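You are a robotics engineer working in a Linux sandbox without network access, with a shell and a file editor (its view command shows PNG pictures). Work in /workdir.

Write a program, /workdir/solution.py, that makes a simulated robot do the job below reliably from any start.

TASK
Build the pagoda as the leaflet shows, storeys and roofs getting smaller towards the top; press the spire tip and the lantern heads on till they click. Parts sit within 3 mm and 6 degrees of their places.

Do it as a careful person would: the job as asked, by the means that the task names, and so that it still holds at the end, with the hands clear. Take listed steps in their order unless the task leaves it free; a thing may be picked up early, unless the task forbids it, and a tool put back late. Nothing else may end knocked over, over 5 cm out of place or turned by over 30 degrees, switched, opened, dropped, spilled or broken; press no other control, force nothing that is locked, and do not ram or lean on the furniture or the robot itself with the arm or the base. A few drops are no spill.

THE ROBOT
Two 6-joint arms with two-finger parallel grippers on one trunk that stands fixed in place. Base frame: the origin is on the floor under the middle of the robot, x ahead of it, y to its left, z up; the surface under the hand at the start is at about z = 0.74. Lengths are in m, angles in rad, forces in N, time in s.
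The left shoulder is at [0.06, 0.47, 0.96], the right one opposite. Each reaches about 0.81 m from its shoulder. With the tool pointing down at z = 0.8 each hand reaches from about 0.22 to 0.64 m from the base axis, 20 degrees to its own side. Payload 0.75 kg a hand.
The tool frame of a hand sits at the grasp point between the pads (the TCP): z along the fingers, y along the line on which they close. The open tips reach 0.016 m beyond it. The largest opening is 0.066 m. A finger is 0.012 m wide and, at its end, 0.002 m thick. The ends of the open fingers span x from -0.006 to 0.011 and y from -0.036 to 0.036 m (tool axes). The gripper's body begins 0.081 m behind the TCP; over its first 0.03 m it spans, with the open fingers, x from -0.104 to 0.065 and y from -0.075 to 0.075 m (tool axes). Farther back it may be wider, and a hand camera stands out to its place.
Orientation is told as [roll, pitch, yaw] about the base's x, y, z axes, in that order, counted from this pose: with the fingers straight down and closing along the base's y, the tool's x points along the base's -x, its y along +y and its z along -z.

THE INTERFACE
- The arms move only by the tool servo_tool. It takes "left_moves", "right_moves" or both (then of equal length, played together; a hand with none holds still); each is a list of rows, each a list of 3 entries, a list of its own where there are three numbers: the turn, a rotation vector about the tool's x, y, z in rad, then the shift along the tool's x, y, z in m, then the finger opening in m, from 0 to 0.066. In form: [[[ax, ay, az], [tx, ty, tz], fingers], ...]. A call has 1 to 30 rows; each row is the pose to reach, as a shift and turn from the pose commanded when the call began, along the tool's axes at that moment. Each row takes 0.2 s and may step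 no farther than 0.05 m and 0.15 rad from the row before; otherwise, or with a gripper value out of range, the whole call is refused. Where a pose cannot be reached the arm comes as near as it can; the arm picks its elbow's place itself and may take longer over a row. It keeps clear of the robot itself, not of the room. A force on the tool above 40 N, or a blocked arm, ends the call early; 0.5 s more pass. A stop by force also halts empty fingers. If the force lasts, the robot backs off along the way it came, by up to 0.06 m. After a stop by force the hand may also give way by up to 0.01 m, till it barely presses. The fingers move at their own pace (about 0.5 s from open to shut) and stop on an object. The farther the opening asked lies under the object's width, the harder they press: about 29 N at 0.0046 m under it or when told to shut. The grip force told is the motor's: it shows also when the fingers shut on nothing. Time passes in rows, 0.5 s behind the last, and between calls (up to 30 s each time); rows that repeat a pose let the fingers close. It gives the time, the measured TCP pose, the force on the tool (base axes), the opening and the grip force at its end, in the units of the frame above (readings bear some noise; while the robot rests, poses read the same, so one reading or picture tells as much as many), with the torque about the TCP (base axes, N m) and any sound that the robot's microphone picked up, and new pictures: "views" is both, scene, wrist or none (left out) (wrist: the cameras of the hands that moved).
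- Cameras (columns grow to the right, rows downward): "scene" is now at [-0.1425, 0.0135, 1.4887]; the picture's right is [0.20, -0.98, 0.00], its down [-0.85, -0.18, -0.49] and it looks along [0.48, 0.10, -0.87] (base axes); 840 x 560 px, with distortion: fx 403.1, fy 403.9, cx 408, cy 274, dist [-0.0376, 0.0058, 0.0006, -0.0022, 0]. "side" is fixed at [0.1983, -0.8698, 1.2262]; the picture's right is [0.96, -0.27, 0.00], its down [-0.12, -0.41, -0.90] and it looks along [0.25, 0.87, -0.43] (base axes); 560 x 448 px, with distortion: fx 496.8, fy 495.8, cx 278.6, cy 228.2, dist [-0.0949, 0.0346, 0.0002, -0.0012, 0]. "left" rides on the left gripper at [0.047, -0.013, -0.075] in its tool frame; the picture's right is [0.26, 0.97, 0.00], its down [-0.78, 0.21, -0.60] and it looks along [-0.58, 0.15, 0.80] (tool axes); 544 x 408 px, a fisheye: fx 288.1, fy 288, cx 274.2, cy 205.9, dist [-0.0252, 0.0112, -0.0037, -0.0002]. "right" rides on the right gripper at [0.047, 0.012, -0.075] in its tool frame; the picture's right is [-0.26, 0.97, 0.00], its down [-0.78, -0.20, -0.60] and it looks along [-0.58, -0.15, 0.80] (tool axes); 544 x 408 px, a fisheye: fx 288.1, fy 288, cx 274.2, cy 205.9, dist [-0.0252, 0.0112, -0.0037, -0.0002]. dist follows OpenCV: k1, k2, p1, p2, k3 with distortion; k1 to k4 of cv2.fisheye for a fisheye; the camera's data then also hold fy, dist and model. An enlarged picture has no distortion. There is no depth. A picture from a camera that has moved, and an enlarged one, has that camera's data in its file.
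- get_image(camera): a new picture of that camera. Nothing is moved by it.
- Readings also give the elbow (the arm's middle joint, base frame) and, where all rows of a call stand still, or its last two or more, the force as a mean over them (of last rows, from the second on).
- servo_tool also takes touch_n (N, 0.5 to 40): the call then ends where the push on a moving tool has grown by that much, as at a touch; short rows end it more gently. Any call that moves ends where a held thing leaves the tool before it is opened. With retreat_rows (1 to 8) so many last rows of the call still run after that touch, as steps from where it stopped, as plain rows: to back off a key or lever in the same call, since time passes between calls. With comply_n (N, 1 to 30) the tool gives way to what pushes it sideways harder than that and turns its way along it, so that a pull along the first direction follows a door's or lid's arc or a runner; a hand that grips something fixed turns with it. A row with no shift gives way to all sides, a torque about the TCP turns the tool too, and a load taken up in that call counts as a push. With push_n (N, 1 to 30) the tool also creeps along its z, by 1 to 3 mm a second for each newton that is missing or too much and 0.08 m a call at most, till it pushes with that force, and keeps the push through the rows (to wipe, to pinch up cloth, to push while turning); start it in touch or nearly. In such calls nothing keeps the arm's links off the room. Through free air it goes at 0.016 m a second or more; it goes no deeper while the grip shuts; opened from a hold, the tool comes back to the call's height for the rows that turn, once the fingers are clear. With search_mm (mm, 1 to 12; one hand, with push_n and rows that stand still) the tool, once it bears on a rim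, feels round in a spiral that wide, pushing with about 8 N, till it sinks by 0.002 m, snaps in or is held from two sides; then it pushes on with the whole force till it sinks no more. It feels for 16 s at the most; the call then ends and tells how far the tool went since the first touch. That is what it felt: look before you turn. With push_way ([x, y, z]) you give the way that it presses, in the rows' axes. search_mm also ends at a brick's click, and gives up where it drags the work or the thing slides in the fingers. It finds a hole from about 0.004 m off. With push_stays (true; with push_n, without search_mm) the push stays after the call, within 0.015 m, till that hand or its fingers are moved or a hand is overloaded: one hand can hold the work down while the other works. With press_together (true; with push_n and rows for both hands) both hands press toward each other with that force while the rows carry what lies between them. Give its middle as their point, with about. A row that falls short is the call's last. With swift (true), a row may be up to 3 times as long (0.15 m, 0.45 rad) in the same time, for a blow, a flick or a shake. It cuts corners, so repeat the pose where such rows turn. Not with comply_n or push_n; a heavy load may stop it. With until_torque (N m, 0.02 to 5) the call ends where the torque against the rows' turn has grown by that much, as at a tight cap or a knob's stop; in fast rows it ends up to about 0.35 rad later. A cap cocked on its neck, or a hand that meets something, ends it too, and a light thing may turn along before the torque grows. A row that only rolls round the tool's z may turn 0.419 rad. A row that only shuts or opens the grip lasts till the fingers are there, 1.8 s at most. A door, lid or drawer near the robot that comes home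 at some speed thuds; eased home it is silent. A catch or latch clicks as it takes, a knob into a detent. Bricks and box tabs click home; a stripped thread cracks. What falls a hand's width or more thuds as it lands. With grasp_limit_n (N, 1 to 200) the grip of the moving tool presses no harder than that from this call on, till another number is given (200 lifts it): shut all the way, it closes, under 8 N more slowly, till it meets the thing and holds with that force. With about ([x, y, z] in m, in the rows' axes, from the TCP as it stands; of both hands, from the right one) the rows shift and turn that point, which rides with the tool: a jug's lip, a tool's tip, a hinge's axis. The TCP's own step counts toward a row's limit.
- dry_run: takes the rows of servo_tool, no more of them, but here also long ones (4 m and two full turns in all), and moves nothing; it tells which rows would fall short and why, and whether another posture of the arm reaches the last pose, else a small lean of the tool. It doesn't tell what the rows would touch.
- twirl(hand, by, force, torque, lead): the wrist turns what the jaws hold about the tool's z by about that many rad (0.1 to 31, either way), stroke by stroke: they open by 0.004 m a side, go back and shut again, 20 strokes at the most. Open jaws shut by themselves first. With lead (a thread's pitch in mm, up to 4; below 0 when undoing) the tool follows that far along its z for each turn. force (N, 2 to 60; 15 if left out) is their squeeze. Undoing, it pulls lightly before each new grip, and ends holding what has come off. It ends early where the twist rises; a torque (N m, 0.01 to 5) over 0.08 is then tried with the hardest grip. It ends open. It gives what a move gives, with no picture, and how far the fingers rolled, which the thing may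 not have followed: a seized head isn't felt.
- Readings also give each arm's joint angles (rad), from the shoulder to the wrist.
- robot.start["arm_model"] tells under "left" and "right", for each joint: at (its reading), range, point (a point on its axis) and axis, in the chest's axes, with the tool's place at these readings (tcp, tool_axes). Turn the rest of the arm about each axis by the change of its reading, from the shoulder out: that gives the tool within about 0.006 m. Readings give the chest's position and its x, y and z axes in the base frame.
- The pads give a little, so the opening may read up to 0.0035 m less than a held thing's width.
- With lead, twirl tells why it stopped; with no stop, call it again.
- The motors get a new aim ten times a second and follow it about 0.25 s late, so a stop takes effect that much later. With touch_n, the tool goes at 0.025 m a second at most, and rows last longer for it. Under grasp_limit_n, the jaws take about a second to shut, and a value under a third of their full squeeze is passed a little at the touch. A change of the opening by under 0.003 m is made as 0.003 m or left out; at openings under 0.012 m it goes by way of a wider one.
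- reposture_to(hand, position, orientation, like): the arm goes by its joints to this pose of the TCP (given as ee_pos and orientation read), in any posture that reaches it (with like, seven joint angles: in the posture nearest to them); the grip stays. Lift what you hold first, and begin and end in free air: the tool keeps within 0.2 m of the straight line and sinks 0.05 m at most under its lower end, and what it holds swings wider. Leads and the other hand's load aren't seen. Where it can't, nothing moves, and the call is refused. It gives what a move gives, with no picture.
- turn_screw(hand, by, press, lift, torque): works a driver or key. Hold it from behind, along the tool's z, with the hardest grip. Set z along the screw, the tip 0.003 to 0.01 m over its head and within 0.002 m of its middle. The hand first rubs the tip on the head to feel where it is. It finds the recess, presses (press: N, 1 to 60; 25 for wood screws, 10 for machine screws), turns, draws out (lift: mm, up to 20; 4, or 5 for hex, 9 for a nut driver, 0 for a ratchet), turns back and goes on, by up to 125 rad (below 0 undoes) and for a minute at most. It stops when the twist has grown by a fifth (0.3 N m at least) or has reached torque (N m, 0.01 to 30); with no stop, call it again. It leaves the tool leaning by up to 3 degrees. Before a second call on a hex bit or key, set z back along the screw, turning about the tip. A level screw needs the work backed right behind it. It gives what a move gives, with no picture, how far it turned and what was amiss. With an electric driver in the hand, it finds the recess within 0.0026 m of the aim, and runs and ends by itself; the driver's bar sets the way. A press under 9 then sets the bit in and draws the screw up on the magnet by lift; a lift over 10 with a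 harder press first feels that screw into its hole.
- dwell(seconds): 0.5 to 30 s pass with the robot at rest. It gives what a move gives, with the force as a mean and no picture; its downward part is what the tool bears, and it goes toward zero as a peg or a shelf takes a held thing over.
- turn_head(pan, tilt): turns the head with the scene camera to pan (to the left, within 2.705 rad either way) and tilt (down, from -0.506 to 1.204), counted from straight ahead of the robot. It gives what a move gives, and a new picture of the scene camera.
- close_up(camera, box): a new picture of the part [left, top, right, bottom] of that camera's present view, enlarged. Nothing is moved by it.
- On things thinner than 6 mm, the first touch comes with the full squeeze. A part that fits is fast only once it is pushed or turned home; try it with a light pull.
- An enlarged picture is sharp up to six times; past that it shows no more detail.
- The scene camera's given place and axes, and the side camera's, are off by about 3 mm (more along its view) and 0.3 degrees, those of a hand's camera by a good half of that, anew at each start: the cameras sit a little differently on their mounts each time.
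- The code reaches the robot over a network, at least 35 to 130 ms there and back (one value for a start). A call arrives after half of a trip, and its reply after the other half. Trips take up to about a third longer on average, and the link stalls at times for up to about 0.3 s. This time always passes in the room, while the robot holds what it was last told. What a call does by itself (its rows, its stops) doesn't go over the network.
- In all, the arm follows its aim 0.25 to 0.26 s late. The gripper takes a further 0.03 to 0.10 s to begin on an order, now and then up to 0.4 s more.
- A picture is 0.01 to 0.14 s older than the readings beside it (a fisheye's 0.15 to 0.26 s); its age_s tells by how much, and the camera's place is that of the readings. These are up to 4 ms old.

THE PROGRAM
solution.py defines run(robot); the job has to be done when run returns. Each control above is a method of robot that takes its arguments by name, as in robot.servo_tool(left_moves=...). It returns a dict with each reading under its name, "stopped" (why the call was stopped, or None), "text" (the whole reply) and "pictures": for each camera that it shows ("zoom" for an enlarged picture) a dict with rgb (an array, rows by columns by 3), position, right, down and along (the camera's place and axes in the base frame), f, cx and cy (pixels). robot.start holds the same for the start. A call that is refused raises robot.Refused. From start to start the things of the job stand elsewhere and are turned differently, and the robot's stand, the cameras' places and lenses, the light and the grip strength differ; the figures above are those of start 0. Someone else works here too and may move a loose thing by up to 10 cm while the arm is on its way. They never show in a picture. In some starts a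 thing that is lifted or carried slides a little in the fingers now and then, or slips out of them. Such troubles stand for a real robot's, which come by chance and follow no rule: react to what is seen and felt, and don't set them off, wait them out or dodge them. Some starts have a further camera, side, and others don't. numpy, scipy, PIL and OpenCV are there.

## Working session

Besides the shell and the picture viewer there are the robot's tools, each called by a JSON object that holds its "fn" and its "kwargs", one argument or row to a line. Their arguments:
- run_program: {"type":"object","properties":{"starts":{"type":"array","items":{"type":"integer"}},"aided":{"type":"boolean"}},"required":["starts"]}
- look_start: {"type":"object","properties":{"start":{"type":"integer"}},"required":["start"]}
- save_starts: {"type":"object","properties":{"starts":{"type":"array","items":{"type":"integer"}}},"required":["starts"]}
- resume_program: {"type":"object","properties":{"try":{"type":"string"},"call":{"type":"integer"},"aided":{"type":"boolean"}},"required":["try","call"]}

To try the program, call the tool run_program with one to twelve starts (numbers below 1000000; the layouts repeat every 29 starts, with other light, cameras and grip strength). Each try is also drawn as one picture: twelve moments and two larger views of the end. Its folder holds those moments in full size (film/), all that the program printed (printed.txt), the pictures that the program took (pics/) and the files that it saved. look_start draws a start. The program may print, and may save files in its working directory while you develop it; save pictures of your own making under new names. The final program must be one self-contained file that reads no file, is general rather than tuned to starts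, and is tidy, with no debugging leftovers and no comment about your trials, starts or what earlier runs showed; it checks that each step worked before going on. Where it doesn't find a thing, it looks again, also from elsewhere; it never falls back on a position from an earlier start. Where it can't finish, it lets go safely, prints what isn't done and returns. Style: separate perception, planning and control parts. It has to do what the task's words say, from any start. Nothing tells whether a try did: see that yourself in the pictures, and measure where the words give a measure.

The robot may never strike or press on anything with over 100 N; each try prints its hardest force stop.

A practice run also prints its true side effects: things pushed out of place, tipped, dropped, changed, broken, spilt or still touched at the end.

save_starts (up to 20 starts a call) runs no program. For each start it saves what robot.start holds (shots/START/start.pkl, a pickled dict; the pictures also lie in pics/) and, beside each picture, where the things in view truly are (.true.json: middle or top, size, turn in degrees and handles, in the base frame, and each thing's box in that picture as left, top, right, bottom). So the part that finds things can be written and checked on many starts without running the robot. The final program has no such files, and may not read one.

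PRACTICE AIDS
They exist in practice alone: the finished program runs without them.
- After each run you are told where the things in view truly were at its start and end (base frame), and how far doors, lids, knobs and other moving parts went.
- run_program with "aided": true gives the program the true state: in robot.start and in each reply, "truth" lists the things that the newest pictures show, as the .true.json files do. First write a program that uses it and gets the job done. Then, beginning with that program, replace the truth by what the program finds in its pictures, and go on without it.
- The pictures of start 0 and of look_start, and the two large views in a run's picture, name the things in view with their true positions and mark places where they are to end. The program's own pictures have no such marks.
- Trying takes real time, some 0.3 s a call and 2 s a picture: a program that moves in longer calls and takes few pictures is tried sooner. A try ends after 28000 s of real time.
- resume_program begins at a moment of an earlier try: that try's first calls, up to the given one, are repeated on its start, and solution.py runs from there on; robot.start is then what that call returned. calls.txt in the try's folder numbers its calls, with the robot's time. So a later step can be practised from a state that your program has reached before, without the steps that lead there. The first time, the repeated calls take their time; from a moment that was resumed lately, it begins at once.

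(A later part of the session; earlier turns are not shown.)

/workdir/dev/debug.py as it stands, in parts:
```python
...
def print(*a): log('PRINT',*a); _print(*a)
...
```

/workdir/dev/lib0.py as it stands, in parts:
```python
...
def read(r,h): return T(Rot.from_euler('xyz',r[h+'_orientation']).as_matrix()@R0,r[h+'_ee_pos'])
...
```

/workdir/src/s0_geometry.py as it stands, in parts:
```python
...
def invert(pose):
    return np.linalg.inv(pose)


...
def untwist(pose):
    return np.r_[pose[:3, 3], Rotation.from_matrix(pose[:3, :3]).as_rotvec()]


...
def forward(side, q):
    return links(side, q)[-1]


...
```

```bash
cd /workdir && cat dev/debug.py dev/common.py dev/lk.py dev/c1.py; ls runs/014_start24 runs/014_start24/film; ls start0 start0/pics
```

```text
# ---------------- dev hooks ----------------
import pickle, time, os, traceback, copy
np.seterr(all='ignore'); np.set_printoptions(precision=2,suppress=True,linewidth=200)
LOG=open('log.txt','w'); T0=time.time(); N=[0]; LOOK=[0]; TRUTH=[None]; CALLS=[]; MATCH={}
def log(*a):
    LOG.write(f'[{N[0]:4d} {time.time()-T0:5.0f}] '+' '.join(str(x) for x in a)+'\n'); LOG.flush()
_print=print
def print(*a): log('PRINT',*a); _print(*a)
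def wrap(cls,name):
    def deco(f):
        old=getattr(cls,name); setattr(cls,name,lambda self,*a,**k:f(old,self,*a,**k))
    return deco
TN={'pagoda base':'base','stone stairs':'stairs','spire':'spire','spire ring':'ring'}
for i,o in enumerate('first second third fourth fifth'.split()): TN[o+' storey']=f'storey {i+1}'; TN[o+' roof']=f'roof {i+1}'
@wrap(Rig,'call')
def _(old,s,control,**k):
    N[0]+=1; t=time.time(); r=old(s,control,**k)
    if r.get('truth'): TRUTH[0]=r['truth']
    if control in('servo_tool','reposture_to'):
        side=k.get('hand') or ('left' if 'left_moves' in k else 'right')
        CALLS.append(dict(n=N[0],side=side,rows=len(k.get(side+'_moves',[])),q=s.world.belief.readings[side].copy(),F=r[side+'_ft_force'],Fm=r.get(side+'_mean force'),w=r[side+'_grip_width'],t=r['time'],dt=time.time()-t))
        s.reply=r
    extra=[l for l in r['text'].split('\n') if not l.startswith(('time','left_','right_','chest','head pan','left joints','right joints','truth')) and len(l)<400 and control in('servo_tool','reposture_to') and l.strip()]
    if r['stopped'] or extra: log('REPLY',r['stopped'],extra)
    return r
@wrap(Arm,'send')
def _(old,s,*a,**k):
    try: old(s,*a,**k)
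    finally: CALLS[-1].update(aim=s.aim.copy(),back=s.backwards.copy())
@wrap(Arm,'set_aim')
def _(old,s,*a,**k):
    try: old(s,*a,**k)
    finally: CALLS[-1].update(aim=s.aim.copy(),back=s.backwards.copy())
def overlay(w,view,scale):
    im=cv2.resize(view.rgb.clip(0,255).astype(np.uint8),None,fx=scale,fy=scale,interpolation=cv2.INTER_CUBIC)
    for n in sorted(w.things):
        for p in (w.outline(view,n).pixels+.5)*scale-.5: cv2.circle(im,tuple(int(x*16) for x in p),14,(0,255,255) if MATCH.get(n) else (255,0,255),-1,cv2.LINE_AA,4)
    return im
@wrap(World,'observe')
def _(old,s,view,name,*a,**k):
    before=s.belief.relative(view.camera,name)[0]; m=old(s,view,name,*a,**k); MATCH[name]=m
    if m: m.moved=norm(spot(m.pose,kind_of(name).shape.centre)-spot(before,kind_of(name).shape.centre))*1e3
    return m
def snapshot(w): return copy.deepcopy((w.belief.__dict__,w.things,w.table,w.opening,w.last_seen_from))
@wrap(World,'update')
def _(old,s,view,*a,**k):
    MATCH.clear(); LOOK[0]+=1; pre=snapshot(s); t=time.process_time(); r=old(s,view,*a,**k)
    log(f'  look{LOOK[0]} {view.camera} f{view.focal[0]:.0f} {time.process_time()-t:.1f}s:',', '.join(f'{n} {m.support:.2f}/{m.count}/{m.moved:.1f}/s{m.surprise:.0f}' if m else n+' NO' for n,m in MATCH.items()),'MISSING' if r[1] else '',r[1] or '')
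    v=copy.copy(view); v._grain={}; v.image=None; v.rgb=cv2.imencode('.png',view.rgb.clip(0,255).round().astype(np.uint8))[1]
    pickle.dump(dict(view=v.__dict__,pre=pre,post=snapshot(s),truth=TRUTH[0],n=N[0],args=(a,k)),open(f'look{LOOK[0]}.pkl','wb'))
    return r
def truth_error(w,name):
    c=spot(w.pose(name),kind_of(name).shape.centre); ts=[t for t in TRUTH[0] or () if TN.get(t['name'])==(name if not name.startswith('ring') else 'ring')]
    if not ts: return None
    t=min(ts,key=lambda t:norm(c-t['centre'])); M=w.pose(name); f=kind_of(name).folds
    return short(np.r_[(c-t['centre'])*1e3,0 if f==ROUND else (np.degrees(np.arctan2(M[1,0],M[0,0]))-t['yaw']+180/f)%(360/f)-180/f]),t['tilt']
def desc(h):
    T=h.pose@h.grip; return f'{h.side} {(T[:3,3]*1e3).round()} lean{np.degrees(np.arccos(np.clip(-T[2,2],-1,1))):.0f} o{h.opening*1e3:.0f} q{inverse(h.side,T)}'
for nm in ('pick','put_down','mount'):
    def f(old,s,x,hold,nm=nm):
        name=getattr(x,'part',x); log(nm.upper(),name,desc(hold))
        if not os.environ.get('NOSTATE'): pickle.dump((snapshot(s.world),{h:(a.aim,a.grip,a.lags,a.backwards) for h,a in s.arms.items()},{c:dict(v.__dict__,rgb=None,image=None,_grain={}) for c,v in s.rig.views.items()}),open(f'state{N[0]}.pkl','wb'))
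        old(s,x,hold)
        log('  end',nm,'w',s.world.opening[hold.side],'truth err',truth_error(s.world,name),'on base',short(untwist(invert(s.world.pose('base'))@s.world.pose(name))[:5]*U[:5]) if nm=='mount' else '')
    wrap(Builder,nm)(f)
U=np.array([1e3]*3+[1/DEG]*3)
def short(v,d=1): return '['+' '.join(f'{x:.{d}f}' for x in v)+']'
@wrap(Arm,'approach')
def _(old,s,goal,point,*a):
    tr=[]; st=s.step
    def step(*a): st(*a); tr.append(s.error(goal,point)*U)
    s.step=step
    try: old(s,goal,point,*a)
    finally: del s.step; log('  approach up',short(tr[0][:3]) if tr else '','in',*[short(t[:3]) for t in tr[1::2]],'tilt',short(tr[-1][3:]) if tr else '')
@wrap(Arm,'lower')
def _(old,s,goal,point,*a,**k):
    tr=[]; st=s.step
    def step(*a): st(*a); tr.append(short(s.error(goal,point)[:3]*1e3)+str(round(s.rig.reply[s.side+'_ft_force'][2])))
    s.step=step
    try: h=old(s,goal,point,*a,**k)
    finally: del s.step; log('  lower',*tr,'tilt',short((s.error(goal,point)*U)[3:]))
    return h
@wrap(World,'grasp')
def _(old,s,side,name,grip):
    g=s.pose(name)@grip; T=s.pose(side+' hand'); log('  grasp off(tool)',short(untwist(invert(g@shift(*PINCH))@T@shift(*PINCH))*U)); old(s,side,name,grip)
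@wrap(Arm,'press')
def _(old,s,point,*a,**k):
    tr=[]; st=s.send; o=spot(s.tool,point)
    def send(*a,**k): st(*a,**k); tr.append(((spot(s.tool,point)-o)*1e3).round(1).tolist()+[round(x) for x in s.rig.reply[s.side+'_ft_force']])
    s.send=send
    try: h=old(s,point,*a,**k)
    finally: del s.send; log('  press',str(tr).replace(', ',' '))
    return h
@wrap(Builder,'survey')
def _(old,s,*a,**k):
    t=time.process_time(); old(s,*a,**k); log('SURVEY missing',[n for n in EVERYTHING if n not in s.world.things],f'{time.process_time()-t:.0f}s')
RECOVERS=[0]
@wrap(Builder,'recover')
def _(old,s,*a,**k):
    RECOVERS[0]+=1
    if RECOVERS[0]>MAX_RECOVER: raise SystemError('too many recoveries')
    old(s,*a,**k)
def restore(b,path):
    snap,arms,views=pickle.load(open(path,'rb')); w=b.world
    w.belief.__dict__,w.things,w.table,op,w.last_seen_from=snap
    b.rig.take(b.rig.robot.start)
    for h,a in b.arms.items(): a.aim,a.grip,a.lags,a.backwards=arms[h]
    for c,d in views.items(): v=View.__new__(View); v.__dict__=d; b.rig.views[c]=v
def run(robot):
    try:
        if RESUME: robot.start['pictures']=pickle.load(open('/workdir/shots/0/start.pkl','rb'))['pictures']
        b=Builder(robot)
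        if RESUME: restore(b,RESUME); b.begin=lambda:None; N[0]=int(RESUME.split('state')[-1][:-4])
        if SKIP: b.steps=[x for x in b.steps if not x.part.startswith(SKIP)]
        if STOP_AT: b.steps=b.steps[:[s.part for s in b.steps].index(STOP_AT)+1]
        b.build()
    except BaseException: print(traceback.format_exc()[-900:])
    pickle.dump(CALLS,open('calls.pkl','wb')); print(f'calls {N[0]} looks {LOOK[0]} real {time.time()-T0:.0f}s cpu {time.process_time():.0f}s')
import pickle,sys,time,glob,os
for f in sorted(glob.glob('/workdir/src/s[0-9]_*.py')): exec(compile(open(f).read(),f,'exec'))
np.set_printoptions(precision=3,suppress=True,linewidth=180)
def readpose(r,h):
    M=shift(*r[h+'_ee_pos']); M[:3,:3]=Rotation.from_euler('xyz',r[h+'_orientation']).as_matrix(); return M@TOOL_DOWN
def parked_world(s):
    st=pickle.load(open(f'/workdir/shots/{s%29}/start.pkl','rb'))
    w=World({h:(readpose(st,h),given_pose(st['pictures'][h])) for h in SIDES}); w.scores={}
    for h,sg in (('left',1),('right',-1)):
        w.read_arm(h,inverse(h,shift(.1,.78*sg,1.1)@spin(2,1.45*sg)@TOOL_DOWN),.066)
    return w
def overlay(w,view,names=None,scale=1,label=True,gamma=1):
    im=cv2.resize((255*(view.rgb.clip(0,255)/255)**gamma).astype(np.uint8),None,fx=scale,fy=scale,interpolation=cv2.INTER_CUBIC)
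    for n in (names or sorted(w.things)):
        sh=kind_of(n).shape; M=w.belief.relative(view.camera,n)[0]
        o=Outline(view,sh,M,w.screens(view,spot(M,sh.centre),sh.radius,[n]))
        for p in (o.pixels+.5)*scale-.5: cv2.circle(im,tuple(int(x*16) for x in p),14,(0,255,255),-1,cv2.LINE_AA,4)
        if label and len(o): cv2.putText(im,n,tuple(int(x*scale) for x in o.pixels.min(0)),0,.5,(255,255,255),1,cv2.LINE_AA)
    return im
def load_survey(s):
    d=pickle.load(open(f'../runs/010_start{s}/survey.pkl','rb')); w=parked_world(s)
    w.belief.__dict__,w.things=pickle.load(open(f'w{s}.pkl','rb'))
    return d,w,View('scene',mosaic(d['tiles']))
def crop(w,v,name=None,point=None,half=50,scale=4,names=None,dots=True):
    p=v.pixels(spot(w.belief.relative(v.camera,name)[0],kind_of(name).shape.centre) if point is None else spot(invert(w.pose(v.camera)),np.array(point)))
    x,y=(p-half).astype(int); A=np.array([[scale,0,-scale*x+(scale-1)/2],[0,scale,-scale*y+(scale-1)/2]],float)
    im=cv2.warpAffine(v.rgb.clip(0,255).astype(np.uint8),A,(2*half*scale,)*2,flags=cv2.INTER_CUBIC)
    for n in (names or ([name] if name else sorted(w.things))) if dots else ():
        sh=kind_of(n).shape; M=w.belief.relative(v.camera,n)[0]
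        o=Outline(v,sh,M,w.screens(v,spot(M,sh.centre),sh.radius,[n]))
        for q in o.pixels@A[:,:2]+A[:,2]: cv2.circle(im,tuple(int(x*16) for x in q),20,(0,255,255),-1,cv2.LINE_AA,4)
    return im
def save(ims,cols,name='x'):
    h=max(i.shape[0] for i in ims); wd=max(i.shape[1] for i in ims)
    ims=[np.pad(i,((0,h-i.shape[0]),(0,wd-i.shape[1]),(0,0))) for i in ims]; ims+=[ims[0]*0]*(-len(ims)%cols)
    cv2.imwrite(f'/workdir/pics/{name}.png',np.vstack([np.hstack(ims[i:i+cols]) for i in range(0,len(ims),cols)])[:,:,::-1])
TN={'pagoda base':'base','stone stairs':'stairs','spire':'spire','spire ring':'ring'}
for i,o in enumerate('first second third fourth fifth'.split()): TN[o+' storey']=f'storey {i+1}'; TN[o+' roof']=f'roof {i+1}'
def errors(w,truth):
    out={}
    for t in truth:
        n=TN.get(t['name'])
        if n is None: continue
        c=[m for m in w.things if m==n or (n=='ring' and m.startswith('ring'))]
        if not c: continue
        e=[(spot(w.pose(m),kind_of(m).shape.centre)-t['centre'])*1e3 for m in c]; k=int(np.argmin(norm(e,axis=1))); M=w.pose(c[k]); f=kind_of(c[k]).folds
        out[c[k]]=np.r_[e[k],0 if f==ROUND else (np.degrees(np.arctan2(M[1,0],M[0,0]))-t['yaw']+180/f)%(360/f)-180/f]
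    return out
def load_look(run,k,when='post'):
    d=pickle.load(open(glob.glob(f'/workdir/runs/{run}*')[0]+f'/look{k}.pkl','rb'))
    w=parked_world(0); w.belief.__dict__,w.things,w.table,op,w.last_seen_from=d[when]
    for h in SIDES: w.opening[h]=op[h]; w.hands[h]=hand_shape(op[h])
    v=View.__new__(View); v.__dict__=d['view']; v.rgb=cv2.imdecode(v.rgb,1).astype(np.float32); v.image=cv2.GaussianBlur(np.sqrt(v.rgb+10),(0,0),.7)
    return w,v,d
# lk.py run cols look[:name[:half[:dots]]] ...
exec(open('/workdir/dev/common.py').read())
ims=[]
for a in sys.argv[3:]:
    p=a.split(':'); w,v,d=load_look(sys.argv[1],int(p[0]))
    if len(p)>1 and p[1]:
        half=int(p[2]) if len(p)>2 else 68; im=crop(w,v,p[1].replace('_',' '),half=half,scale=max(1,round(272/half)),names=sorted(w.things),dots=len(p)<4)
    else: im=overlay(w,v,label=False,names=['base'] if len(p)>3 else None) if len(p)<4 else v.rgb.astype(np.uint8)
    cv2.putText(im,p[0],(5,20),0,.7,(255,255,0),2); ims.append(im)
save(ims,int(sys.argv[2]))
import pickle,numpy as np,sys
np.set_printoptions(precision=1,suppress=True,linewidth=220,floatmode='fixed')
C=pickle.load(open(sys.argv[1]+'/calls.pkl','rb'))
a,b=int(sys.argv[2]),int(sys.argv[3])
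prev={}
f=lambda v:' '.join(f'{x*1e3:6.1f}' for x in v)
for c in C:
    if 'aim' not in c: continue
    p=prev.get(c['side']); prev[c['side']]=c
    if p and a<=c['n']<=b:
        print(c['n'],c['side'][0],f"{c['rows']:2d}",'dA',f(c['aim']-p['aim']),'| dq',f(c['q']-p['q']),'| q-A',f(c['q']-c['aim']),'| F',np.array(c['F']))
runs/014_start24:
calls.pkl
calls.txt
film
film.png
log.txt
look1.pkl
look10.pkl
look11.pkl
look12.pkl
look13.pkl
look14.pkl
look15.pkl
look16.pkl
look17.pkl
look18.pkl
look19.pkl
look2.pkl
look20.pkl
look21.pkl
look22.pkl
look23.pkl
look24.pkl
look25.pkl
look26.pkl
look27.pkl
look28.pkl
look29.pkl
look3.pkl
look30.pkl
look31.pkl
look32.pkl
look33.pkl
look34.pkl
look35.pkl
look36.pkl
look37.pkl
look38.pkl
look39.pkl
look4.pkl
look40.pkl
look41.pkl
look42.pkl
look43.pkl
look44.pkl
look45.pkl
look46.pkl
look47.pkl
look48.pkl
look49.pkl
look5.pkl
look50.pkl
look51.pkl
look52.pkl
look53.pkl
look54.pkl
look55.pkl
look56.pkl
look57.pkl
look58.pkl
look59.pkl
look6.pkl
look60.pkl
look61.pkl
look62.pkl
look7.pkl
look8.pkl
look9.pkl
pics
printed.txt
solution.py
state114.pkl
state126.pkl
state13.pkl
state148.pkl
state159.pkl
state180.pkl
state190.pkl
state229.pkl
state242.pkl
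state256.pkl
state26.pkl
state269.pkl
state288.pkl
state299.pkl
state316.pkl
state326.pkl
state341.pkl
state352.pkl
state37.pkl
state57.pkl
state69.pkl
state83.pkl
state96.pkl

runs/014_start24/film:
00_0s.png
01_53s.png
02_82s.png
03_107s.png
04_142s.png
05_178s.png
06_211s.png
07_263s.png
08_335s.png
09_417s.png
10_522s.png
11_610s.png
start0:
pics

start0/pics:
000_left.json
000_left.png
000_right.json
000_right.png
000_scene.json
000_scene.png
000_side.json
000_side.png
```

View /workdir/runs/014_start24/film.png

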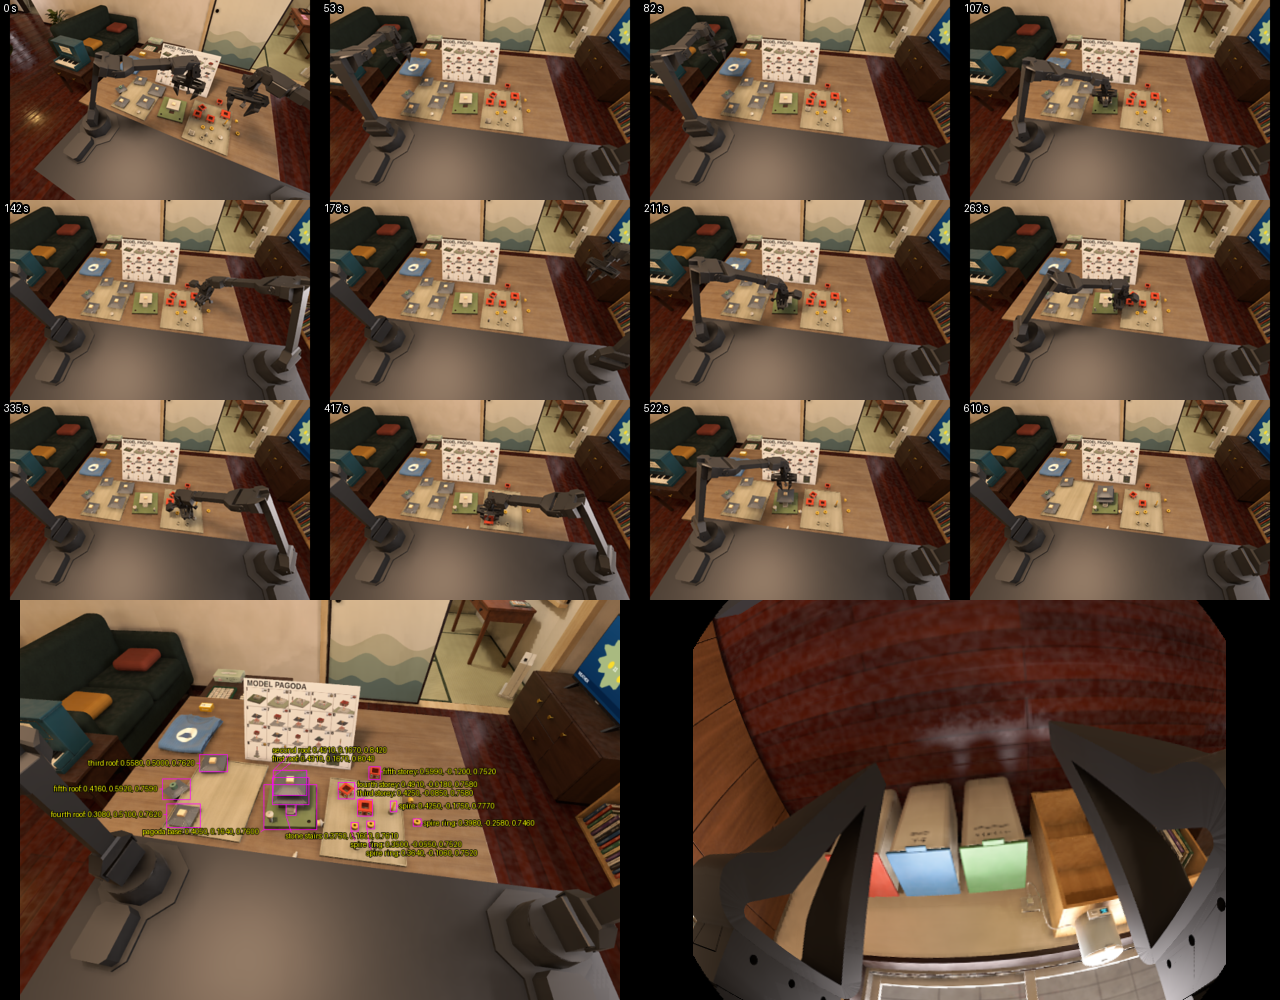

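```bash
cd /workdir && cut -c1-260 runs/014_start24/log.txt | grep -v "  look" | head -80; head -20 runs/014_start24/calls.txt | cut -c1-200; cat runs/014_start24/printed.txt | head
```

```text
[  13    45] SURVEY missing [] 25s
[  13    45] PICK stairs left [284.  -4. 779.] lean0 o43 q[-1.13  0.82  1.25  0.    1.08 -1.14]
[  17    68] PRINT stairs: the stairs isn't where it was
[  26    83] SURVEY missing [] 3s
[  26    83] PICK stairs left [371.   6. 779.] lean0 o43 q[-0.98  0.95  0.99  0.    1.2  -0.95]
[  34    97]   approach up [-0.2 1.0 -8.3] in [0.3 0.9 0.5] tilt [-0.0 0.2 0.1]
[  36   101]   grasp off(tool) [2.0 3.0 4.5 -0.6 0.7 -0.3]
[  37   103]   end pick w 0.0312 truth err ('[0.6 -2.2 0.1 0.7]', 1) on base 
[  37   103] MOUNT stairs left [377. 158. 775.] lean1 o43 q[-0.77  0.61  1.68 -0.02  0.86 -0.89]
[  46   118]   approach up [-0.7 1.9 -7.5] in [-1.1 1.3 -0.9] [-0.2 0.0 -0.6] tilt [-0.1 0.0 -0.0]
[  51   123]   lower [-0.0 -0.1 -10.3]3 [0.1 0.0 -5.7]3 [0.0 0.2 -2.3]7 [-0.1 0.2 -2.3]10 [-0.1 0.2 -2.3]9 tilt [-0.1 -0.0 0.0]
[  55   128]   end mount w 0.0427 truth err ('[0.6 -1.7 -0.0 0.2]', 0) on base [0.1 -30.5 5.3 0.0 0.1]
[  57   137] PICK post 1 right [ 411. -201.  782.] lean0 o23 q[ 0.66  0.58  1.7  -0.    0.86 -0.26]
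[  66   148]   approach up [-2.6 -1.7 -7.8] in [-1.4 -0.3 -1.0] [0.5 -0.5 0.0] tilt [0.0 0.4 0.1]
[  68   151]   grasp off(tool) [0.0 -0.1 0.3 -0.2 -0.0 -0.0]
[  69   153]   end pick w 0.0108 truth err None on base 
[  69   155] PUT_DOWN post 1 right [288.  -7. 782.] lean0 o23 q[ 1.11  0.79  1.3  -0.    1.06  1.37]
[  77   174]   lower [0.1 0.9 -8.8]2 [-0.1 0.5 -7.7]8 [-0.2 0.5 -7.7]10 [-0.3 0.2 -7.7]10 tilt [0.1 -0.1 0.2]
[  81   180]   end put_down w 0.0228 truth err None on base 
[  83   188] PICK post 1 left [289.  -6. 782.] lean0 o23 q[-1.12  0.83  1.22 -0.    1.09 -1.12]
[  93   201]   approach up [1.3 0.2 -7.5] in [-0.1 -1.1 0.6] [0.3 0.6 0.1] tilt [0.2 0.2 -0.0]
[  95   205]   grasp off(tool) [0.6 2.8 3.3 -0.2 0.4 -0.5]
[  96   209]   end pick w 0.0106 truth err None on base 
[  96   209] MOUNT post 1 left [331. 213. 779.] lean0 o23 q[-0.76  0.43  2.01  0.    0.7   0.69]
[ 105   226]   approach up [-4.6 4.7 -9.0] in [-0.3 0.6 -0.5] [-0.1 -0.4 -0.5] tilt [-0.2 -0.1 -0.1]
[ 110   232]   lower [0.2 -0.2 -10.2]2 [0.1 -0.2 -6.3]2 [0.0 -0.2 -3.3]6 [-0.2 0.1 -3.1]13 [-0.3 0.2 -3.0]12 tilt [0.1 -0.1 0.0]
[ 114   237]   end mount w 0.023 truth err None on base [-62.1 -68.0 5.9 -0.1 -0.2]
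[ 114   238] PICK post 2 left [307. -76. 781.] lean15 o23 q[-1.07  1.    0.9  -0.24  1.1  -2.08]
[ 123   250]   approach up [1.8 -6.3 -0.3] in [-0.2 -0.7 1.9] [-0.6 -0.3 0.5] tilt [-0.0 -0.3 -0.0]
[ 125   253]   grasp off(tool) [2.0 -0.6 0.6 0.6 -0.0 0.2]
[ 126   256]   end pick w 0.0106 truth err None on base 
[ 126   256] MOUNT post 2 left [346.  88. 781.] lean15 o23 q[-0.98  0.82  1.26  0.12  1.29  0.43]
[ 140   279]   approach up [-0.0 0.3 -8.9] in [-0.3 3.2 -1.9] [-0.9 0.2 -0.4] [-0.7 0.1 -0.5] [-0.2 0.2 0.1] tilt [0.1 0.1 -0.0]
[ 144   283]   lower [0.7 -0.4 -9.2]2 [0.5 0.1 -4.6]3 [0.4 -0.1 -4.4]8 [0.3 -0.1 -4.3]8 tilt [-0.2 0.1 0.0]
[ 148   289]   end mount w 0.0226 truth err None on base [61.9 -68.1 6.0 0.2 -0.0]
[ 148   289] PICK head 1 left [288. 360. 767.] lean15 o36 q[-0.38  0.34  2.3  -0.13  0.75 -0.25]
[ 156   301]   approach up [-3.8 1.5 -5.6] in [-1.5 0.3 -0.9] [0.2 0.3 -0.7] tilt [-0.1 0.1 0.1]
[ 158   303]   grasp off(tool) [0.1 1.0 0.8 -0.1 0.1 0.1]
[ 159   306]   end pick w 0.0228 truth err None on base 
[ 159   307] MOUNT head 1 left [331. 211. 796.] lean15 o36 q[-0.84  0.5   1.82  0.17  1.04  0.51]
[ 170   331]   approach up [-0.3 -0.6 -4.1] in [0.6 0.6 -0.2] [-0.1 -0.8 0.2] [-0.3 0.1 0.2] tilt [-0.2 0.4 -0.2]
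[ 174   336]   lower [-0.5 0.5 -12.2]5 [-0.6 0.8 -11.0]6 [-0.8 1.0 -10.5]10 [-0.9 1.2 -9.7]9 tilt [0.3 0.4 -0.1]
[ 178   343]   end mount w 0.036 truth err None on base [-61.8 -67.7 38.5 -0.1 0.0]
[ 180   350] PICK head 2 right [ 324. -155.  765.] lean30 o36 q[ 1.01  0.8   1.45 -0.28  1.35 -0.45]
[ 187   362]   approach up [4.1 -5.0 -7.4] in [0.4 -0.4 0.4] tilt [-0.1 -0.0 -0.1]
[ 189   364]   grasp off(tool) [-0.1 0.1 1.8 0.0 0.0 -0.0]
[ 190   367]   end pick w 0.0228 truth err None on base 
[ 190   368] MOUNT head 2 right [345.  87. 795.] lean30 o36 q[1.   0.91 1.1  0.47 0.77 2.17]
[ 204   399]   approach up [6.0 -1.3 -2.9] in [-0.9 1.8 1.5] [0.6 0.9 0.8] [0.6 0.1 0.7] [0.5 0.3 0.4] tilt [0.2 -0.1 -0.2]
[ 207   402]   lower [-2.5 -0.7 -12.4]5 [-1.6 -1.8 -12.5]3 [-1.2 -2.1 -11.5]6 tilt [-0.6 0.3 0.2]
[ 221   422]   approach up [1.3 -4.0 -11.8] in [-0.7 -2.8 -6.2] [-2.4 -0.5 -5.2] [-5.3 1.0 -1.5] [7.7 -0.3 6.3] [-0.5 1.3 2.1] [1.7 1.1 4.7] tilt [0.7 -0.0 -0.2]
[ 225   427]   lower [2.3 -0.5 -7.2]5 [2.7 -0.1 -2.9]5 [2.4 -0.9 -2.3]6 [2.8 -1.5 -2.1]5 tilt [-0.2 -0.3 -0.2]
[ 227   431] REPLY None ['heard: thud, thud']
[ 229   434]   end mount w 0.036 truth err None on base [61.8 -68.2 36.4 0.2 0.0]
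[ 229   434] PICK storey 1 right [ 501. -172.  769.] lean0 o66 q[ 0.6   0.86  1.19 -0.    1.08  0.6 ]
[ 238   446]   approach up [0.8 -1.6 -7.4] in [1.2 0.5 1.4] [-1.0 0.5 -0.3] tilt [-0.3 0.3 0.2]
[ 241   449]   grasp off(tool) [-1.6 1.3 -3.0 -0.0 -0.4 -0.4]
[ 242   452]   end pick w 0.055 truth err ('[-2.6 -1.1 -0.5 0.3]', 0) on base 
[ 242   453] PUT_DOWN storey 1 right [288.  -6. 771.] lean0 o66 q[ 1.12  0.81  1.3  -0.01  1.03  1.12]
[ 249   467]   lower [0.1 -0.1 -9.6]2 [-0.1 -0.6 -6.6]5 [-0.2 -0.7 -6.6]8 [-0.3 -0.9 -6.5]9 tilt [0.2 0.0 -0.3]
[ 253   474]   end put_down w 0.0638 truth err ('[-3.1 -1.2 -0.4 -0.5]', 0) on base 
[ 256   482] PICK storey 1 left [286.  -5. 768.] lean0 o66 q[-1.13  0.85  1.23 -0.    1.06 -1.13]
[ 266   497]   approach up [2.6 -1.8 -3.3] in [-0.3 -2.1 2.6] [0.3 0.6 -0.2] tilt [-0.1 0.3 0.2]
[ 268   500]   grasp off(tool) [-0.2 0.5 0.9 0.1 0.1 -0.7]
[ 269   503]   end pick w 0.055 truth err ('[-1.6 -0.6 -1.2 0.2]', 0) on base 
[ 269   503] MOUNT storey 1 left [432. 166. 792.] lean0 o66 q[-0.68  0.66  1.5  -0.01  0.97 -0.8 ]
[ 279   522]   approach up [-0.1 1.3 -7.5] in [0.2 0.7 -1.0] [-0.6 -0.1 -0.3] [-0.4 -0.3 0.1] tilt [0.1 0.1 -0.2]
[ 284   527]   lower [-0.4 -0.5 -11.3]2 [0.5 0.3 -7.1]2 [0.3 0.4 -4.1]6 [0.3 0.4 -4.1]9 [0.3 0.4 -4.1]8 tilt [0.0 -0.0 0.1]
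[ 288   533]   end mount w 0.0638 truth err ('[-1.6 -1.0 -1.6 -0.6]', 0) on base [0.0 25.1 30.1 0.2 -0.0]
[ 288   533] PICK roof 1 left [519. 332. 784.] lean1 o35 q[-0.29  0.67  1.53 -0.    0.93 -0.35]
[ 294   541]   approach up [-1.3 1.6 -7.3] in [-0.3 0.5 -0.6] tilt [0.1 0.2 0.2]
[ 298   546]   grasp off(tool) [-0.3 0.1 1.3 -0.2 0.3 0.1]
[ 299   548]   end pick w 0.023 truth err ('[-0.7 -1.5 -2.3 -0.7]', 0) on base 
[ 299   548] MOUNT roof 1 left [432. 166. 824.] lean0 o35 q[-0.68  0.61  1.48 -0.    1.05 -0.8 ]
[ 307   565]   approach up [-0.9 1.0 -8.0] in [0.7 -0.3 1.0] [-0.4 -0.1 0.3] tilt [-0.1 0.1 0.1]
[ 312   571]   lower [0.1 0.2 -11.6]2 [0.5 0.2 -7.7]2 [0.5 0.5 -5.7]5 [0.3 0.5 -5.5]7 [0.1 0.5 -5.5]9 tilt [0.1 -0.1 -0.2]
[ 316   577]   end mount w 0.0348 truth err ('[-1.7 -1.2 -2.0 -0.3]', 0) on base [0.2 24.9 45.7 -0.3 0.2]
[ 316   577] PICK storey 2 left [416.  -1. 767.] lean15 o62 q[-1.    0.99  0.97  0.25  1.04  2.03]
[ 323   588]   approach up [3.1 -1.7 -4.6] in [0.4 -1.0 0.5] tilt [-0.1 -0.1 -0.2]
[ 325   591]   grasp off(tool) [0.8 1.3 -0.0 -0.2 -0.1 0.2]
1 0.9 s reposture_to
2 6.3 s servo_tool
3 10.1 s servo_tool
4 11.0 s reposture_to
5 16.5 s servo_tool
6 19.5 s servo_tool
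7 20.8 s turn_head
8 22.4 s close_up
9 22.6 s close_up
10 22.7 s close_up
11 22.8 s close_up
12 23.0 s close_up
13 23.1 s close_up
14 53.2 s servo_tool
15 58.6 s servo_tool
16 59.7 s servo_tool
17 59.8 s get_image
18 65.8 s servo_tool
19 71.2 s servo_tool
20 72.2 s servo_tool
stairs: the stairs isn't where it was
calls 371 looks 62 real 674s cpu 67s
```

```bash
cd /workdir && python dev/c1.py runs/014_start24 32 36; python dev/c1.py runs/014_start24 91 95;python dev/c1.py runs/014_start24 236 241; python dev/c1.py runs/014_start24 196 221; cut -c1-260 runs/014_start24/log.txt | grep -v "  look" | tail -12
```

```text
33 l  0 dA  -18.7  -29.3   -2.8   18.3   -1.6   19.5 | dq   -5.4   -1.4    3.7   14.8   -6.7   14.3 | q-A    6.6   38.2    1.8   -3.2    4.6   -7.8 | F [ 5.6 -5.9 -1.7]
34 l  0 dA   18.0   40.0   11.1  -22.0  -19.3  -24.0 | dq    4.1   10.7   10.1  -13.2  -21.8  -13.9 | q-A   -7.2    8.9    0.8    5.6    2.1    2.3 | F [ 0.0 -0.7  2.5]
35 l  0 dA    2.0   12.9    4.9    0.0  -16.5    0.0 | dq    1.3    9.8   10.8   -0.4  -20.7   -0.6 | q-A   -8.0    5.8    6.7    5.2   -2.1    1.7 | F [ 1.0 -1.4  2.4]
36 l  6 dA    0.0    0.0    0.0    0.0    0.0    0.0 | dq    2.7    9.7   -2.8   -6.5   10.9    0.1 | q-A   -5.2   15.6    3.9   -1.3    8.7    1.8 | F [-4.6  5.5  1.2]
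91 l  0 dA   20.2   11.4   29.1  -23.5  -26.9  -26.1 | dq   10.4   13.0    4.7  -19.2  -15.8  -13.9 | q-A   -5.4   10.6   -4.4    3.6    9.5    7.2 | F [ 0.6 -1.7  2.9]
92 l  0 dA  -19.5  -37.5  -30.7   21.9   25.0   27.0 | dq   -7.7  -11.4   -6.0   14.8   10.8   14.4 | q-A    6.4   36.7   20.3   -3.5   -4.7   -5.4 | F [-0.3 -0.2 -3.4]
93 l  0 dA   18.5   35.5   32.6  -21.9  -30.4  -27.2 | dq    5.1    6.8   13.0  -13.1  -24.6  -17.6 | q-A   -7.1    8.0    0.6    5.3    1.0    4.2 | F [-0.1 -1.4  2.0]
94 l  0 dA    0.9   17.1    0.0    0.0  -13.8    0.0 | dq    0.6   13.6    8.0   -0.6  -21.7   -0.1 | q-A   -7.4    4.5    8.7    4.7   -6.8    4.1 | F [-0.3 -1.9  2.5]
95 l  6 dA    0.0    0.0    0.0    0.0    0.0    0.0 | dq    4.2    5.8   -0.3   -6.5    6.7    0.2 | q-A   -3.3   10.3    8.4   -1.7   -0.1    4.3 | F [-1.5  1.7  2.2]
236 r  0 dA  -19.4   45.8    1.6   21.5  -15.6   30.7 | dq   -7.3   13.6    6.3   12.0  -15.2   16.4 | q-A    6.2    8.1    3.3   -4.1    2.8   -8.7 | F [1.1 0.2 1.7]
237 r  0 dA   19.9  -45.7  -26.6  -24.6   19.3  -29.3 | dq   10.6  -14.3  -15.6  -20.9   17.4  -13.3 | q-A   -3.1   39.5   14.3   -0.4    0.8    7.4 | F [ 0.1 -0.2 -2.9]
238 r  0 dA  -19.6   44.5   24.1   22.6  -19.5   31.4 | dq  -13.0    9.4   18.9   21.1  -27.1   14.7 | q-A    3.6    4.4    9.0   -1.9   -6.8   -9.3 | F [1.7 0.4 2.6]
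239 r  0 dA   10.5   18.4  -11.2    0.0  -12.0    0.0 | dq   -0.8   22.8   -2.6    2.6   -4.6    5.4 | q-A   -7.7    8.8   17.7    0.7    0.7   -3.9 | F [-6.7 -5.1  2.0]
240 r  0 dA    0.0  -34.1    0.0   -5.3    0.0  -15.6 | dq    3.4   -0.5   -8.0   -6.3    3.8   -4.6 | q-A   -4.3   42.5    9.7   -0.3    4.5    7.1 | F [ 0.7  1.0 -3.5]
241 r  6 dA    0.0    0.0    0.0    0.0    0.0    0.0 | dq    1.5   -5.1    0.0   -2.2   -4.7   -4.5 | q-A   -2.7   37.3    9.7   -2.5   -0.2    2.6 | F [ 1.7  0.9 -0.1]
197 r  0 dA   22.6  -28.2  -18.6  -14.3   -1.0   15.5 | dq   19.3   -1.3   -0.4  -13.4   -7.6   13.1 | q-A   -2.5   40.2   19.7   -0.6   -2.8    0.3 | F [-0.2 -0.3 -3.4]
198 r  0 dA  -21.0   39.6   22.3   19.1  -16.1  -24.8 | dq  -13.3    7.5    2.6   11.1  -10.4  -17.9 | q-A    5.2    8.1    0.1   -8.6    2.9    7.2 | F [0.4 0.8 2.7]
199 r  0 dA   19.0  -42.5  -25.9  -17.6   17.2   21.8 | dq    8.3   -8.0  -11.4   -7.9   18.2   12.2 | q-A   -5.5   42.5   14.6    1.0    3.9   -2.5 | F [-0.1 -0.2 -4.0]
200 r  0 dA  -17.7   41.3   26.0   24.7  -20.5  -25.5 | dq   -9.0    6.2   16.3   25.5  -21.4  -26.2 | q-A    3.2    7.4    4.9    1.9    3.0   -3.2 | F [0.2 2.3 2.8]
201 r  0 dA   18.3  -44.0  -25.2  -24.8   18.6   25.3 | dq   10.9   -9.3  -16.9  -32.8   19.7   29.8 | q-A   -4.1   42.1   13.2   -6.1    4.1    1.2 | F [ 0.5 -1.2 -2.8]
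202 r  0 dA  -17.0   44.3   22.4   19.0  -18.9  -19.4 | dq   -7.8   10.5   12.7   21.7  -20.1  -13.0 | q-A    5.1    8.3    3.5   -3.4    2.9    7.6 | F [0.8 2.0 2.3]
203 r  0 dA   16.6  -45.4  -21.3  -15.4   17.8   17.5 | dq    6.2  -13.7   -6.7  -12.0   15.1    2.3 | q-A   -5.3   39.9   18.1    0.1    0.2   -7.5 | F [ 1.3  0.4 -3.6]
204 r  0 dA  -17.2   44.9   21.0   16.3  -17.8  -21.6 | dq   -7.1   14.6    3.2   11.5   -9.4   -9.9 | q-A    4.8    9.6    0.3   -4.8    8.7    4.1 | F [0.0 2.0 1.4]
205 r  0 dA    0.0    6.7    2.8    5.0  -11.2   -4.9 | dq   -1.9    2.6    7.2    6.8  -24.7   -4.5 | q-A    2.9    5.5    4.7   -3.0   -4.8    4.5 | F [2.7 3.6 5.1]
206 r  0 dA    9.6    3.9  -14.3    0.0    0.9    0.0 | dq    1.6    2.9   -6.2    0.4    4.8    2.0 | q-A   -5.1    4.5   12.8   -2.6   -0.9    6.5 | F [-4.1 -4.8  2.9]
207 r  0 dA    0.0    1.5   14.8    0.0    0.0   -3.8 | dq    0.6    1.0    2.5    3.4   -5.1   -5.4 | q-A   -4.5    4.0    0.5    0.8   -6.0    4.9 | F [2.4 2.9 5.7]
208 r  5 dA    0.0  -56.3  -18.3  -12.7   24.1   26.3 | dq    0.5  -20.8  -11.0  -20.2   40.4   27.9 | q-A   -4.0   39.5    7.7   -6.7   10.3    6.5 | F [ 0.3 -1.1 -3.7]
210 r  0 dA    9.3    0.0    0.0  -12.6   -0.3    0.0 | dq    6.0   -1.7   -0.9    0.3   -8.6  -11.3 | q-A   -7.3   37.8    6.8    6.2    2.1   -4.8 | F [ 5.8  8.5 -3.6]
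211 r  0 dA  -17.7   43.3   16.7   18.7  -15.9  -14.9 | dq   -4.6    4.9   13.5   14.9  -22.0  -11.8 | q-A    5.7   -0.6    3.6    2.3   -4.1   -1.7 | F [0.7 2.0 5.8]
212 r  0 dA   18.9  -43.5  -24.7  -22.4   20.6   24.5 | dq    8.0   -2.0   -8.7  -25.3   21.5   23.2 | q-A   -5.1   40.8   19.6   -0.5   -3.2   -3.0 | F [ 1.0  0.9 -4.5]
213 r  0 dA  -19.8   52.1   22.8   16.8  -13.1  -19.0 | dq  -11.9    4.3    4.3   18.7  -11.0  -13.7 | q-A    2.7   -6.9    1.1    1.4   -1.0    2.3 | F [-2.3 -5.2  7.7]
214 r  0 dA   19.3  -52.3  -24.5  -15.3   15.5   18.5 | dq   11.9   -1.5  -12.2  -17.0   21.9   11.1 | q-A   -4.6   43.8   13.4   -0.3    5.3   -5.1 | F [-0.6  0.1 -3.1]
215 r  0 dA  -17.5   56.7   25.9   15.4  -16.9  -20.5 | dq  -16.8    7.4   13.9   19.1  -29.5   -9.4 | q-A   -3.9   -5.4    1.4    3.3   -7.3    6.0 | F [1.5 1.0 6.9]
216 r  0 dA   17.0  -58.3  -23.6  -14.8   13.8   21.3 | dq   18.7  -11.6  -10.5  -24.3   24.7   16.0 | q-A   -2.2   41.3   14.5   -6.2    3.6    0.7 | F [ 1.1  2.3 -3.3]
217 r  0 dA  -12.4   59.1   24.0   13.7  -10.6  -24.3 | dq   -1.7   22.7   10.5   24.2  -10.1  -22.2 | q-A    8.5    4.9    0.9    4.3    4.1    2.8 | F [0.0 1.0 5.1]
218 r  0 dA    0.0  -58.6  -23.4  -10.5    9.9   21.8 | dq   -4.0  -22.4   -7.1  -14.0    4.2   10.9 | q-A    4.5   41.0   17.2    0.7   -1.5   -8.0 | F [-0.1  0.0 -3.2]
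219 r  0 dA   -5.6   52.7   23.8    9.5  -15.4  -21.1 | dq   -5.9   15.3    8.2    6.7  -12.9   -8.8 | q-A    4.2    3.6    1.6   -2.0    1.0    4.3 | F [0.5 0.2 4.5]
220 r  0 dA   16.5  -52.4  -24.9  -11.3   17.7   24.2 | dq    6.1  -16.3   -8.4   -9.6   18.4   12.1 | q-A   -6.2   39.6   18.2   -0.4    1.7   -7.8 | F [ 0.4  0.0 -3.2]
221 r  0 dA  -16.1   50.9   24.7   14.7  -18.1  -24.8 | dq   -2.0   20.7    6.6    4.5  -16.2   -5.7 | q-A    7.9    9.5    0.1  -10.6    3.7   11.2 | F [-0.7  1.9  2.6]
[ 332   608]   approach up [-0.9 0.4 -7.8] in [-0.0 0.3 -0.5] tilt [0.0 0.2 0.0]
[ 337   615]   lower [0.0 0.4 -12.8]2 [-0.3 -0.0 -8.2]2 [-0.5 -0.2 -4.3]1 [-0.5 -0.3 -3.9]7 [-0.6 -0.2 -3.9]6 tilt [-0.1 0.2 0.2]
[ 341   621]   end mount w 0.0619 truth err ('[-1.9 -2.0 -1.1 -0.5]', 0) on base [0.3 25.4 67.6 -0.1 0.6]
[ 341   621] PICK roof 2 left [381. 356. 784.] lean0 o35 q[-0.34  0.35  2.14 -0.    0.66 -0.31]
[ 349   633]   approach up [-5.1 2.4 -7.9] in [-1.8 1.1 -1.0] [-0.6 -0.4 -0.5] tilt [0.0 0.4 -0.0]
[ 351   636]   grasp off(tool) [0.1 0.6 0.3 0.2 0.2 -0.3]
[ 352   638]   end pick w 0.023 truth err ('[-1.2 -1.3 -2.1 -0.4]', 1) on base 
[ 352   638] MOUNT roof 2 left [433. 166. 863.] lean1 o35 q[-0.68  0.55  1.44 -0.01  1.15 -0.79]
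[ 360   654]   approach up [1.0 -0.7 -5.5] in [1.2 -0.8 1.8] [-0.4 -0.3 -0.2] tilt [0.0 -0.3 0.1]
[ 365   661]   lower [0.2 -0.9 -11.5]1 [0.3 -0.5 -6.7]2 [0.0 -0.2 -5.0]8 [-0.3 0.2 -4.9]11 [-0.6 0.4 -4.8]12 tilt [0.2 0.0 -0.0]
[ 369   668]   end mount w 0.035 truth err ('[-1.7 -2.3 -2.8 -0.2]', 0) on base [0.5 25.8 82.8 -0.4 0.3]
[ 371   674] PRINT calls 371 looks 62 real 674s cpu 67s
```

```bash
cd /workdir && cat > dev/c8.py <<'E'
exec(open('/workdir/dev/common.py').read())
np.set_printoptions(precision=1,suppress=True,linewidth=220,floatmode='fixed')
for run in sys.argv[1:]:
    C=pickle.load(open(glob.glob(f'/workdir/runs/{run}*')[0]+'/calls.pkl','rb')); prev={}
    for c in C:
        if 'aim' not in c: continue
        p=prev.get(c['side']); prev[c['side']]=c
        if p and c['rows'] and abs(c['aim']-p['aim']).max()<1e-9:
            A,B=forward(c['side'],p['q']),forward(c['side'],c['q'])
            print(c['n'],c['side'][0],c['rows'],'prev rows',p['rows'],'w %.1f>%.1f'%(p['w']*1e3,c['w']*1e3),'d',(B-A)[:3,3]*1e3,untwist(B@invert(A))[3:]*1e3,'dq',(c['q']-p['q'])*1e3)
E
python dev/c8.py 014; ls runs; sed -n 1,40p dev/e6.py
```

```text
36 l 6 prev rows 0 w 43.0>31.2 d [-1.5  2.6 -4.5] [11.0 15.3  4.5] dq [ 2.7  9.7 -2.8 -6.5 10.9  0.1]
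53 l 5 prev rows 0 w 31.2>42.7 d [0.2 0.6 0.0] [ 3.0  0.3 -4.2] dq [ 0.4  0.6 -1.1  2.8  2.9  2.5]
68 r 6 prev rows 0 w 23.3>10.8 d [0.6 0.2 0.1] [ 0.2 -1.4 -0.0] dq [-0.2  0.7 -1.7 -1.0 -0.1  0.5]
79 r 5 prev rows 0 w 10.8>22.8 d [-0.4  0.1  0.1] [ 0.3  1.0 -1.0] dq [ 0.4 -0.3  0.2  1.1  0.3  0.9]
95 l 6 prev rows 0 w 22.8>10.6 d [-0.1  2.4 -2.9] [ 8.3 10.8  6.6] dq [ 4.2  5.8 -0.3 -6.5  6.7  0.2]
112 l 5 prev rows 0 w 10.8>23.0 d [-0.4 -0.2  0.0] [-0.1  1.0 -2.0] dq [-0.7 -0.0  0.1 -1.1  0.7  2.1]
125 l 6 prev rows 0 w 23.0>10.6 d [-0.5 -1.2 -0.5] [ 0.7 -6.9  0.8] dq [-4.0  1.5 -2.1  7.4 -3.9 -6.4]
146 l 5 prev rows 0 w 10.6>22.6 d [-0.2  0.3  0.0] [1.8 2.1 0.5] dq [ 0.3  0.8 -1.1 -0.8  3.0  0.4]
158 l 6 prev rows 0 w 35.5>22.8 d [-0.4  0.3 -0.5] [ 2.1  2.9 -0.5] dq [-0.2  2.5 -0.7  1.7  1.5 -1.4]
176 l 5 prev rows 0 w 22.8>36.0 d [ 0.2 -0.2 -0.1] [ 1.2 -1.8  3.5] dq [-0.6  1.0 -1.2  1.3  0.4 -5.1]
189 r 6 prev rows 0 w 35.8>22.8 d [-0.1 -0.6 -1.6] [-1.0  1.7 -1.0] dq [-1.0  3.1  0.6  0.8 -2.1  0.0]
227 r 5 prev rows 0 w 22.8>36.0 d [ 0.3 -0.5 -0.2] [-3.0 -0.4 -4.0] dq [ 0.2 -0.5  0.6 -5.6  0.1  7.8]
241 r 6 prev rows 0 w 66.0>55.0 d [1.3 1.5 2.8] [ 3.9 -9.0  7.2] dq [ 1.5 -5.1  0.0 -2.2 -4.7 -4.5]
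251 r 5 prev rows 0 w 55.0>63.8 d [-0.2  0.1  1.0] [ 2.0  4.0 -1.9] dq [-1.3 -2.0 -0.1  5.3  1.8 -2.2]
268 l 6 prev rows 0 w 66.0>55.0 d [ 0.4  0.9 -1.1] [ 4.0 -2.0  2.8] dq [ 0.1  1.5  1.0  4.1 -0.1 -4.7]
286 l 5 prev rows 0 w 55.0>63.8 d [ 0.0 -0.9  0.1] [-3.0 -0.3  2.1] dq [-0.6  0.2 -0.7 -2.7 -1.7 -1.2]
298 l 6 prev rows 0 w 34.8>23.0 d [-0.0  0.5 -1.0] [ 2.8  5.1 -0.1] dq [ 0.5  4.7 -5.1  1.8  6.1 -0.7]
314 l 5 prev rows 0 w 23.0>34.8 d [ 0.5 -0.3  0.0] [-1.6 -4.2  0.1] dq [-0.4 -0.8  1.5  1.4 -5.0 -0.9]
325 l 6 prev rows 0 w 61.7>49.9 d [ 0.6 -0.7 -0.1] [-3.0 -0.9 -5.6] dq [ 0.7  0.9 -1.3 -1.6 -3.7  6.4]
339 l 5 prev rows 0 w 49.9>61.9 d [ 0.2 -0.5 -0.3] [-3.0 -0.3  0.0] dq [ 0.3  0.4 -0.2 -1.9 -2.5  0.8]
351 l 6 prev rows 0 w 34.8>23.0 d [ 1.0  0.1 -0.5] [-4.1 -3.8  5.1] dq [ 2.8  1.2  0.6 -4.9 -6.6  1.8]
367 l 5 prev rows 0 w 23.0>35.0 d [ 0.8 -0.2  0.1] [-0.8 -2.1 -1.0] dq [ 0.4  0.9 -2.0  0.7 -1.0  1.2]
003_start1
004_start0
005_start15
006_start10
006_start2
007_start15
008_start17
008_start2
009_start2
010_start1
010_start12
010_start14
010_start24
010_start26
010_start28
010_start3
010_start5
010_start8
010_start9
011_start24
012_start24
013_start24
014_start24
def run(robot):
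    b=Bot(robot)
    truth=robot.start['truth']
    b.play({h:b.jpath(h,PARK[h]) for h in SH})
    rgb=robot.start['pictures']['scene']
    t=[t for t in truth if t['name']=='pagoda base']
    c=np.array(t[0]['centre']) if t else np.array([.45,.15,.75])
    r=robot.turn_head(pan=float(np.arctan2(c[1],c[0]+.2)),tilt=0.9)
    sc=r['pictures']['scene']; u=proj(sc,[.44,c[1],.75])[0]
    tiles=[b.zoom('scene',[u[0]+i*204-108,u[1]+j*132-138,u[0]+i*204+108,u[1]+j*132+6]) for j in (0,1) for i in (-1,0,1)]
    pickle.dump(dict(scene=sc,tiles=tiles,truth=r['truth'],start=robot.start['truth']),open('survey.pkl','wb'))
    if abs(c[1]-.079)+abs(c[0]-.421)<.002:
        rec=[]
        p=np.array([.28,.10,1.08])
        for yaw,g in ((0,.066),(0,.02),(np.pi/2,.066),(-np.pi/2,.066),(-2.6,0.0)):
            d=p-sc['position']; d/=np.linalg.norm(d)
            y=np.cross([0,0,1],d); y/=np.linalg.norm(y)
            R=np.stack([-d,y,np.cross(-d,y)],1)
            if R[2,2]>0: R=R@np.diag([1,-1,-1])
            R=down(p,0,0)[:3,:3]@rz(yaw)
            M=T(R,p)
            P=b.jpath('left',M)
            r=b.play({'left':P+[P[-1]]*3},grip=g,views='both')
            u=proj(sc,p+[0,0,.07])[0]
            rec.append((r,b.zoom('scene',[u[0]-165,u[1]-110,u[0]+165,u[1]+110]),b.zoom('left',[150,150,400,400])))
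        # right camera looks at the left hand from the side
        p=np.array([.33,.06,.95])
        for yaw,g in ((0,.066),(np.pi/2,.066),(np.pi/2,.02)):
            P=b.jpath('left',down(p,yaw-1.0)); b.play({'left':P},grip=g)
            Q=b.jpath('right',down([.27,-.20,1.03],1.2,.85)); r=b.play({'right':Q+[Q[-1]]*3},grip=.066,views='wrist')
            u=proj(r['pictures']['right'],p+[0,0,.07])[0]
            rec.append((r,b.zoom('right',[u[0]-110,u[1]-110,u[0]+110,u[1]+110]),None))
        pickle.dump(rec,open('rec.pkl','wb'))
```

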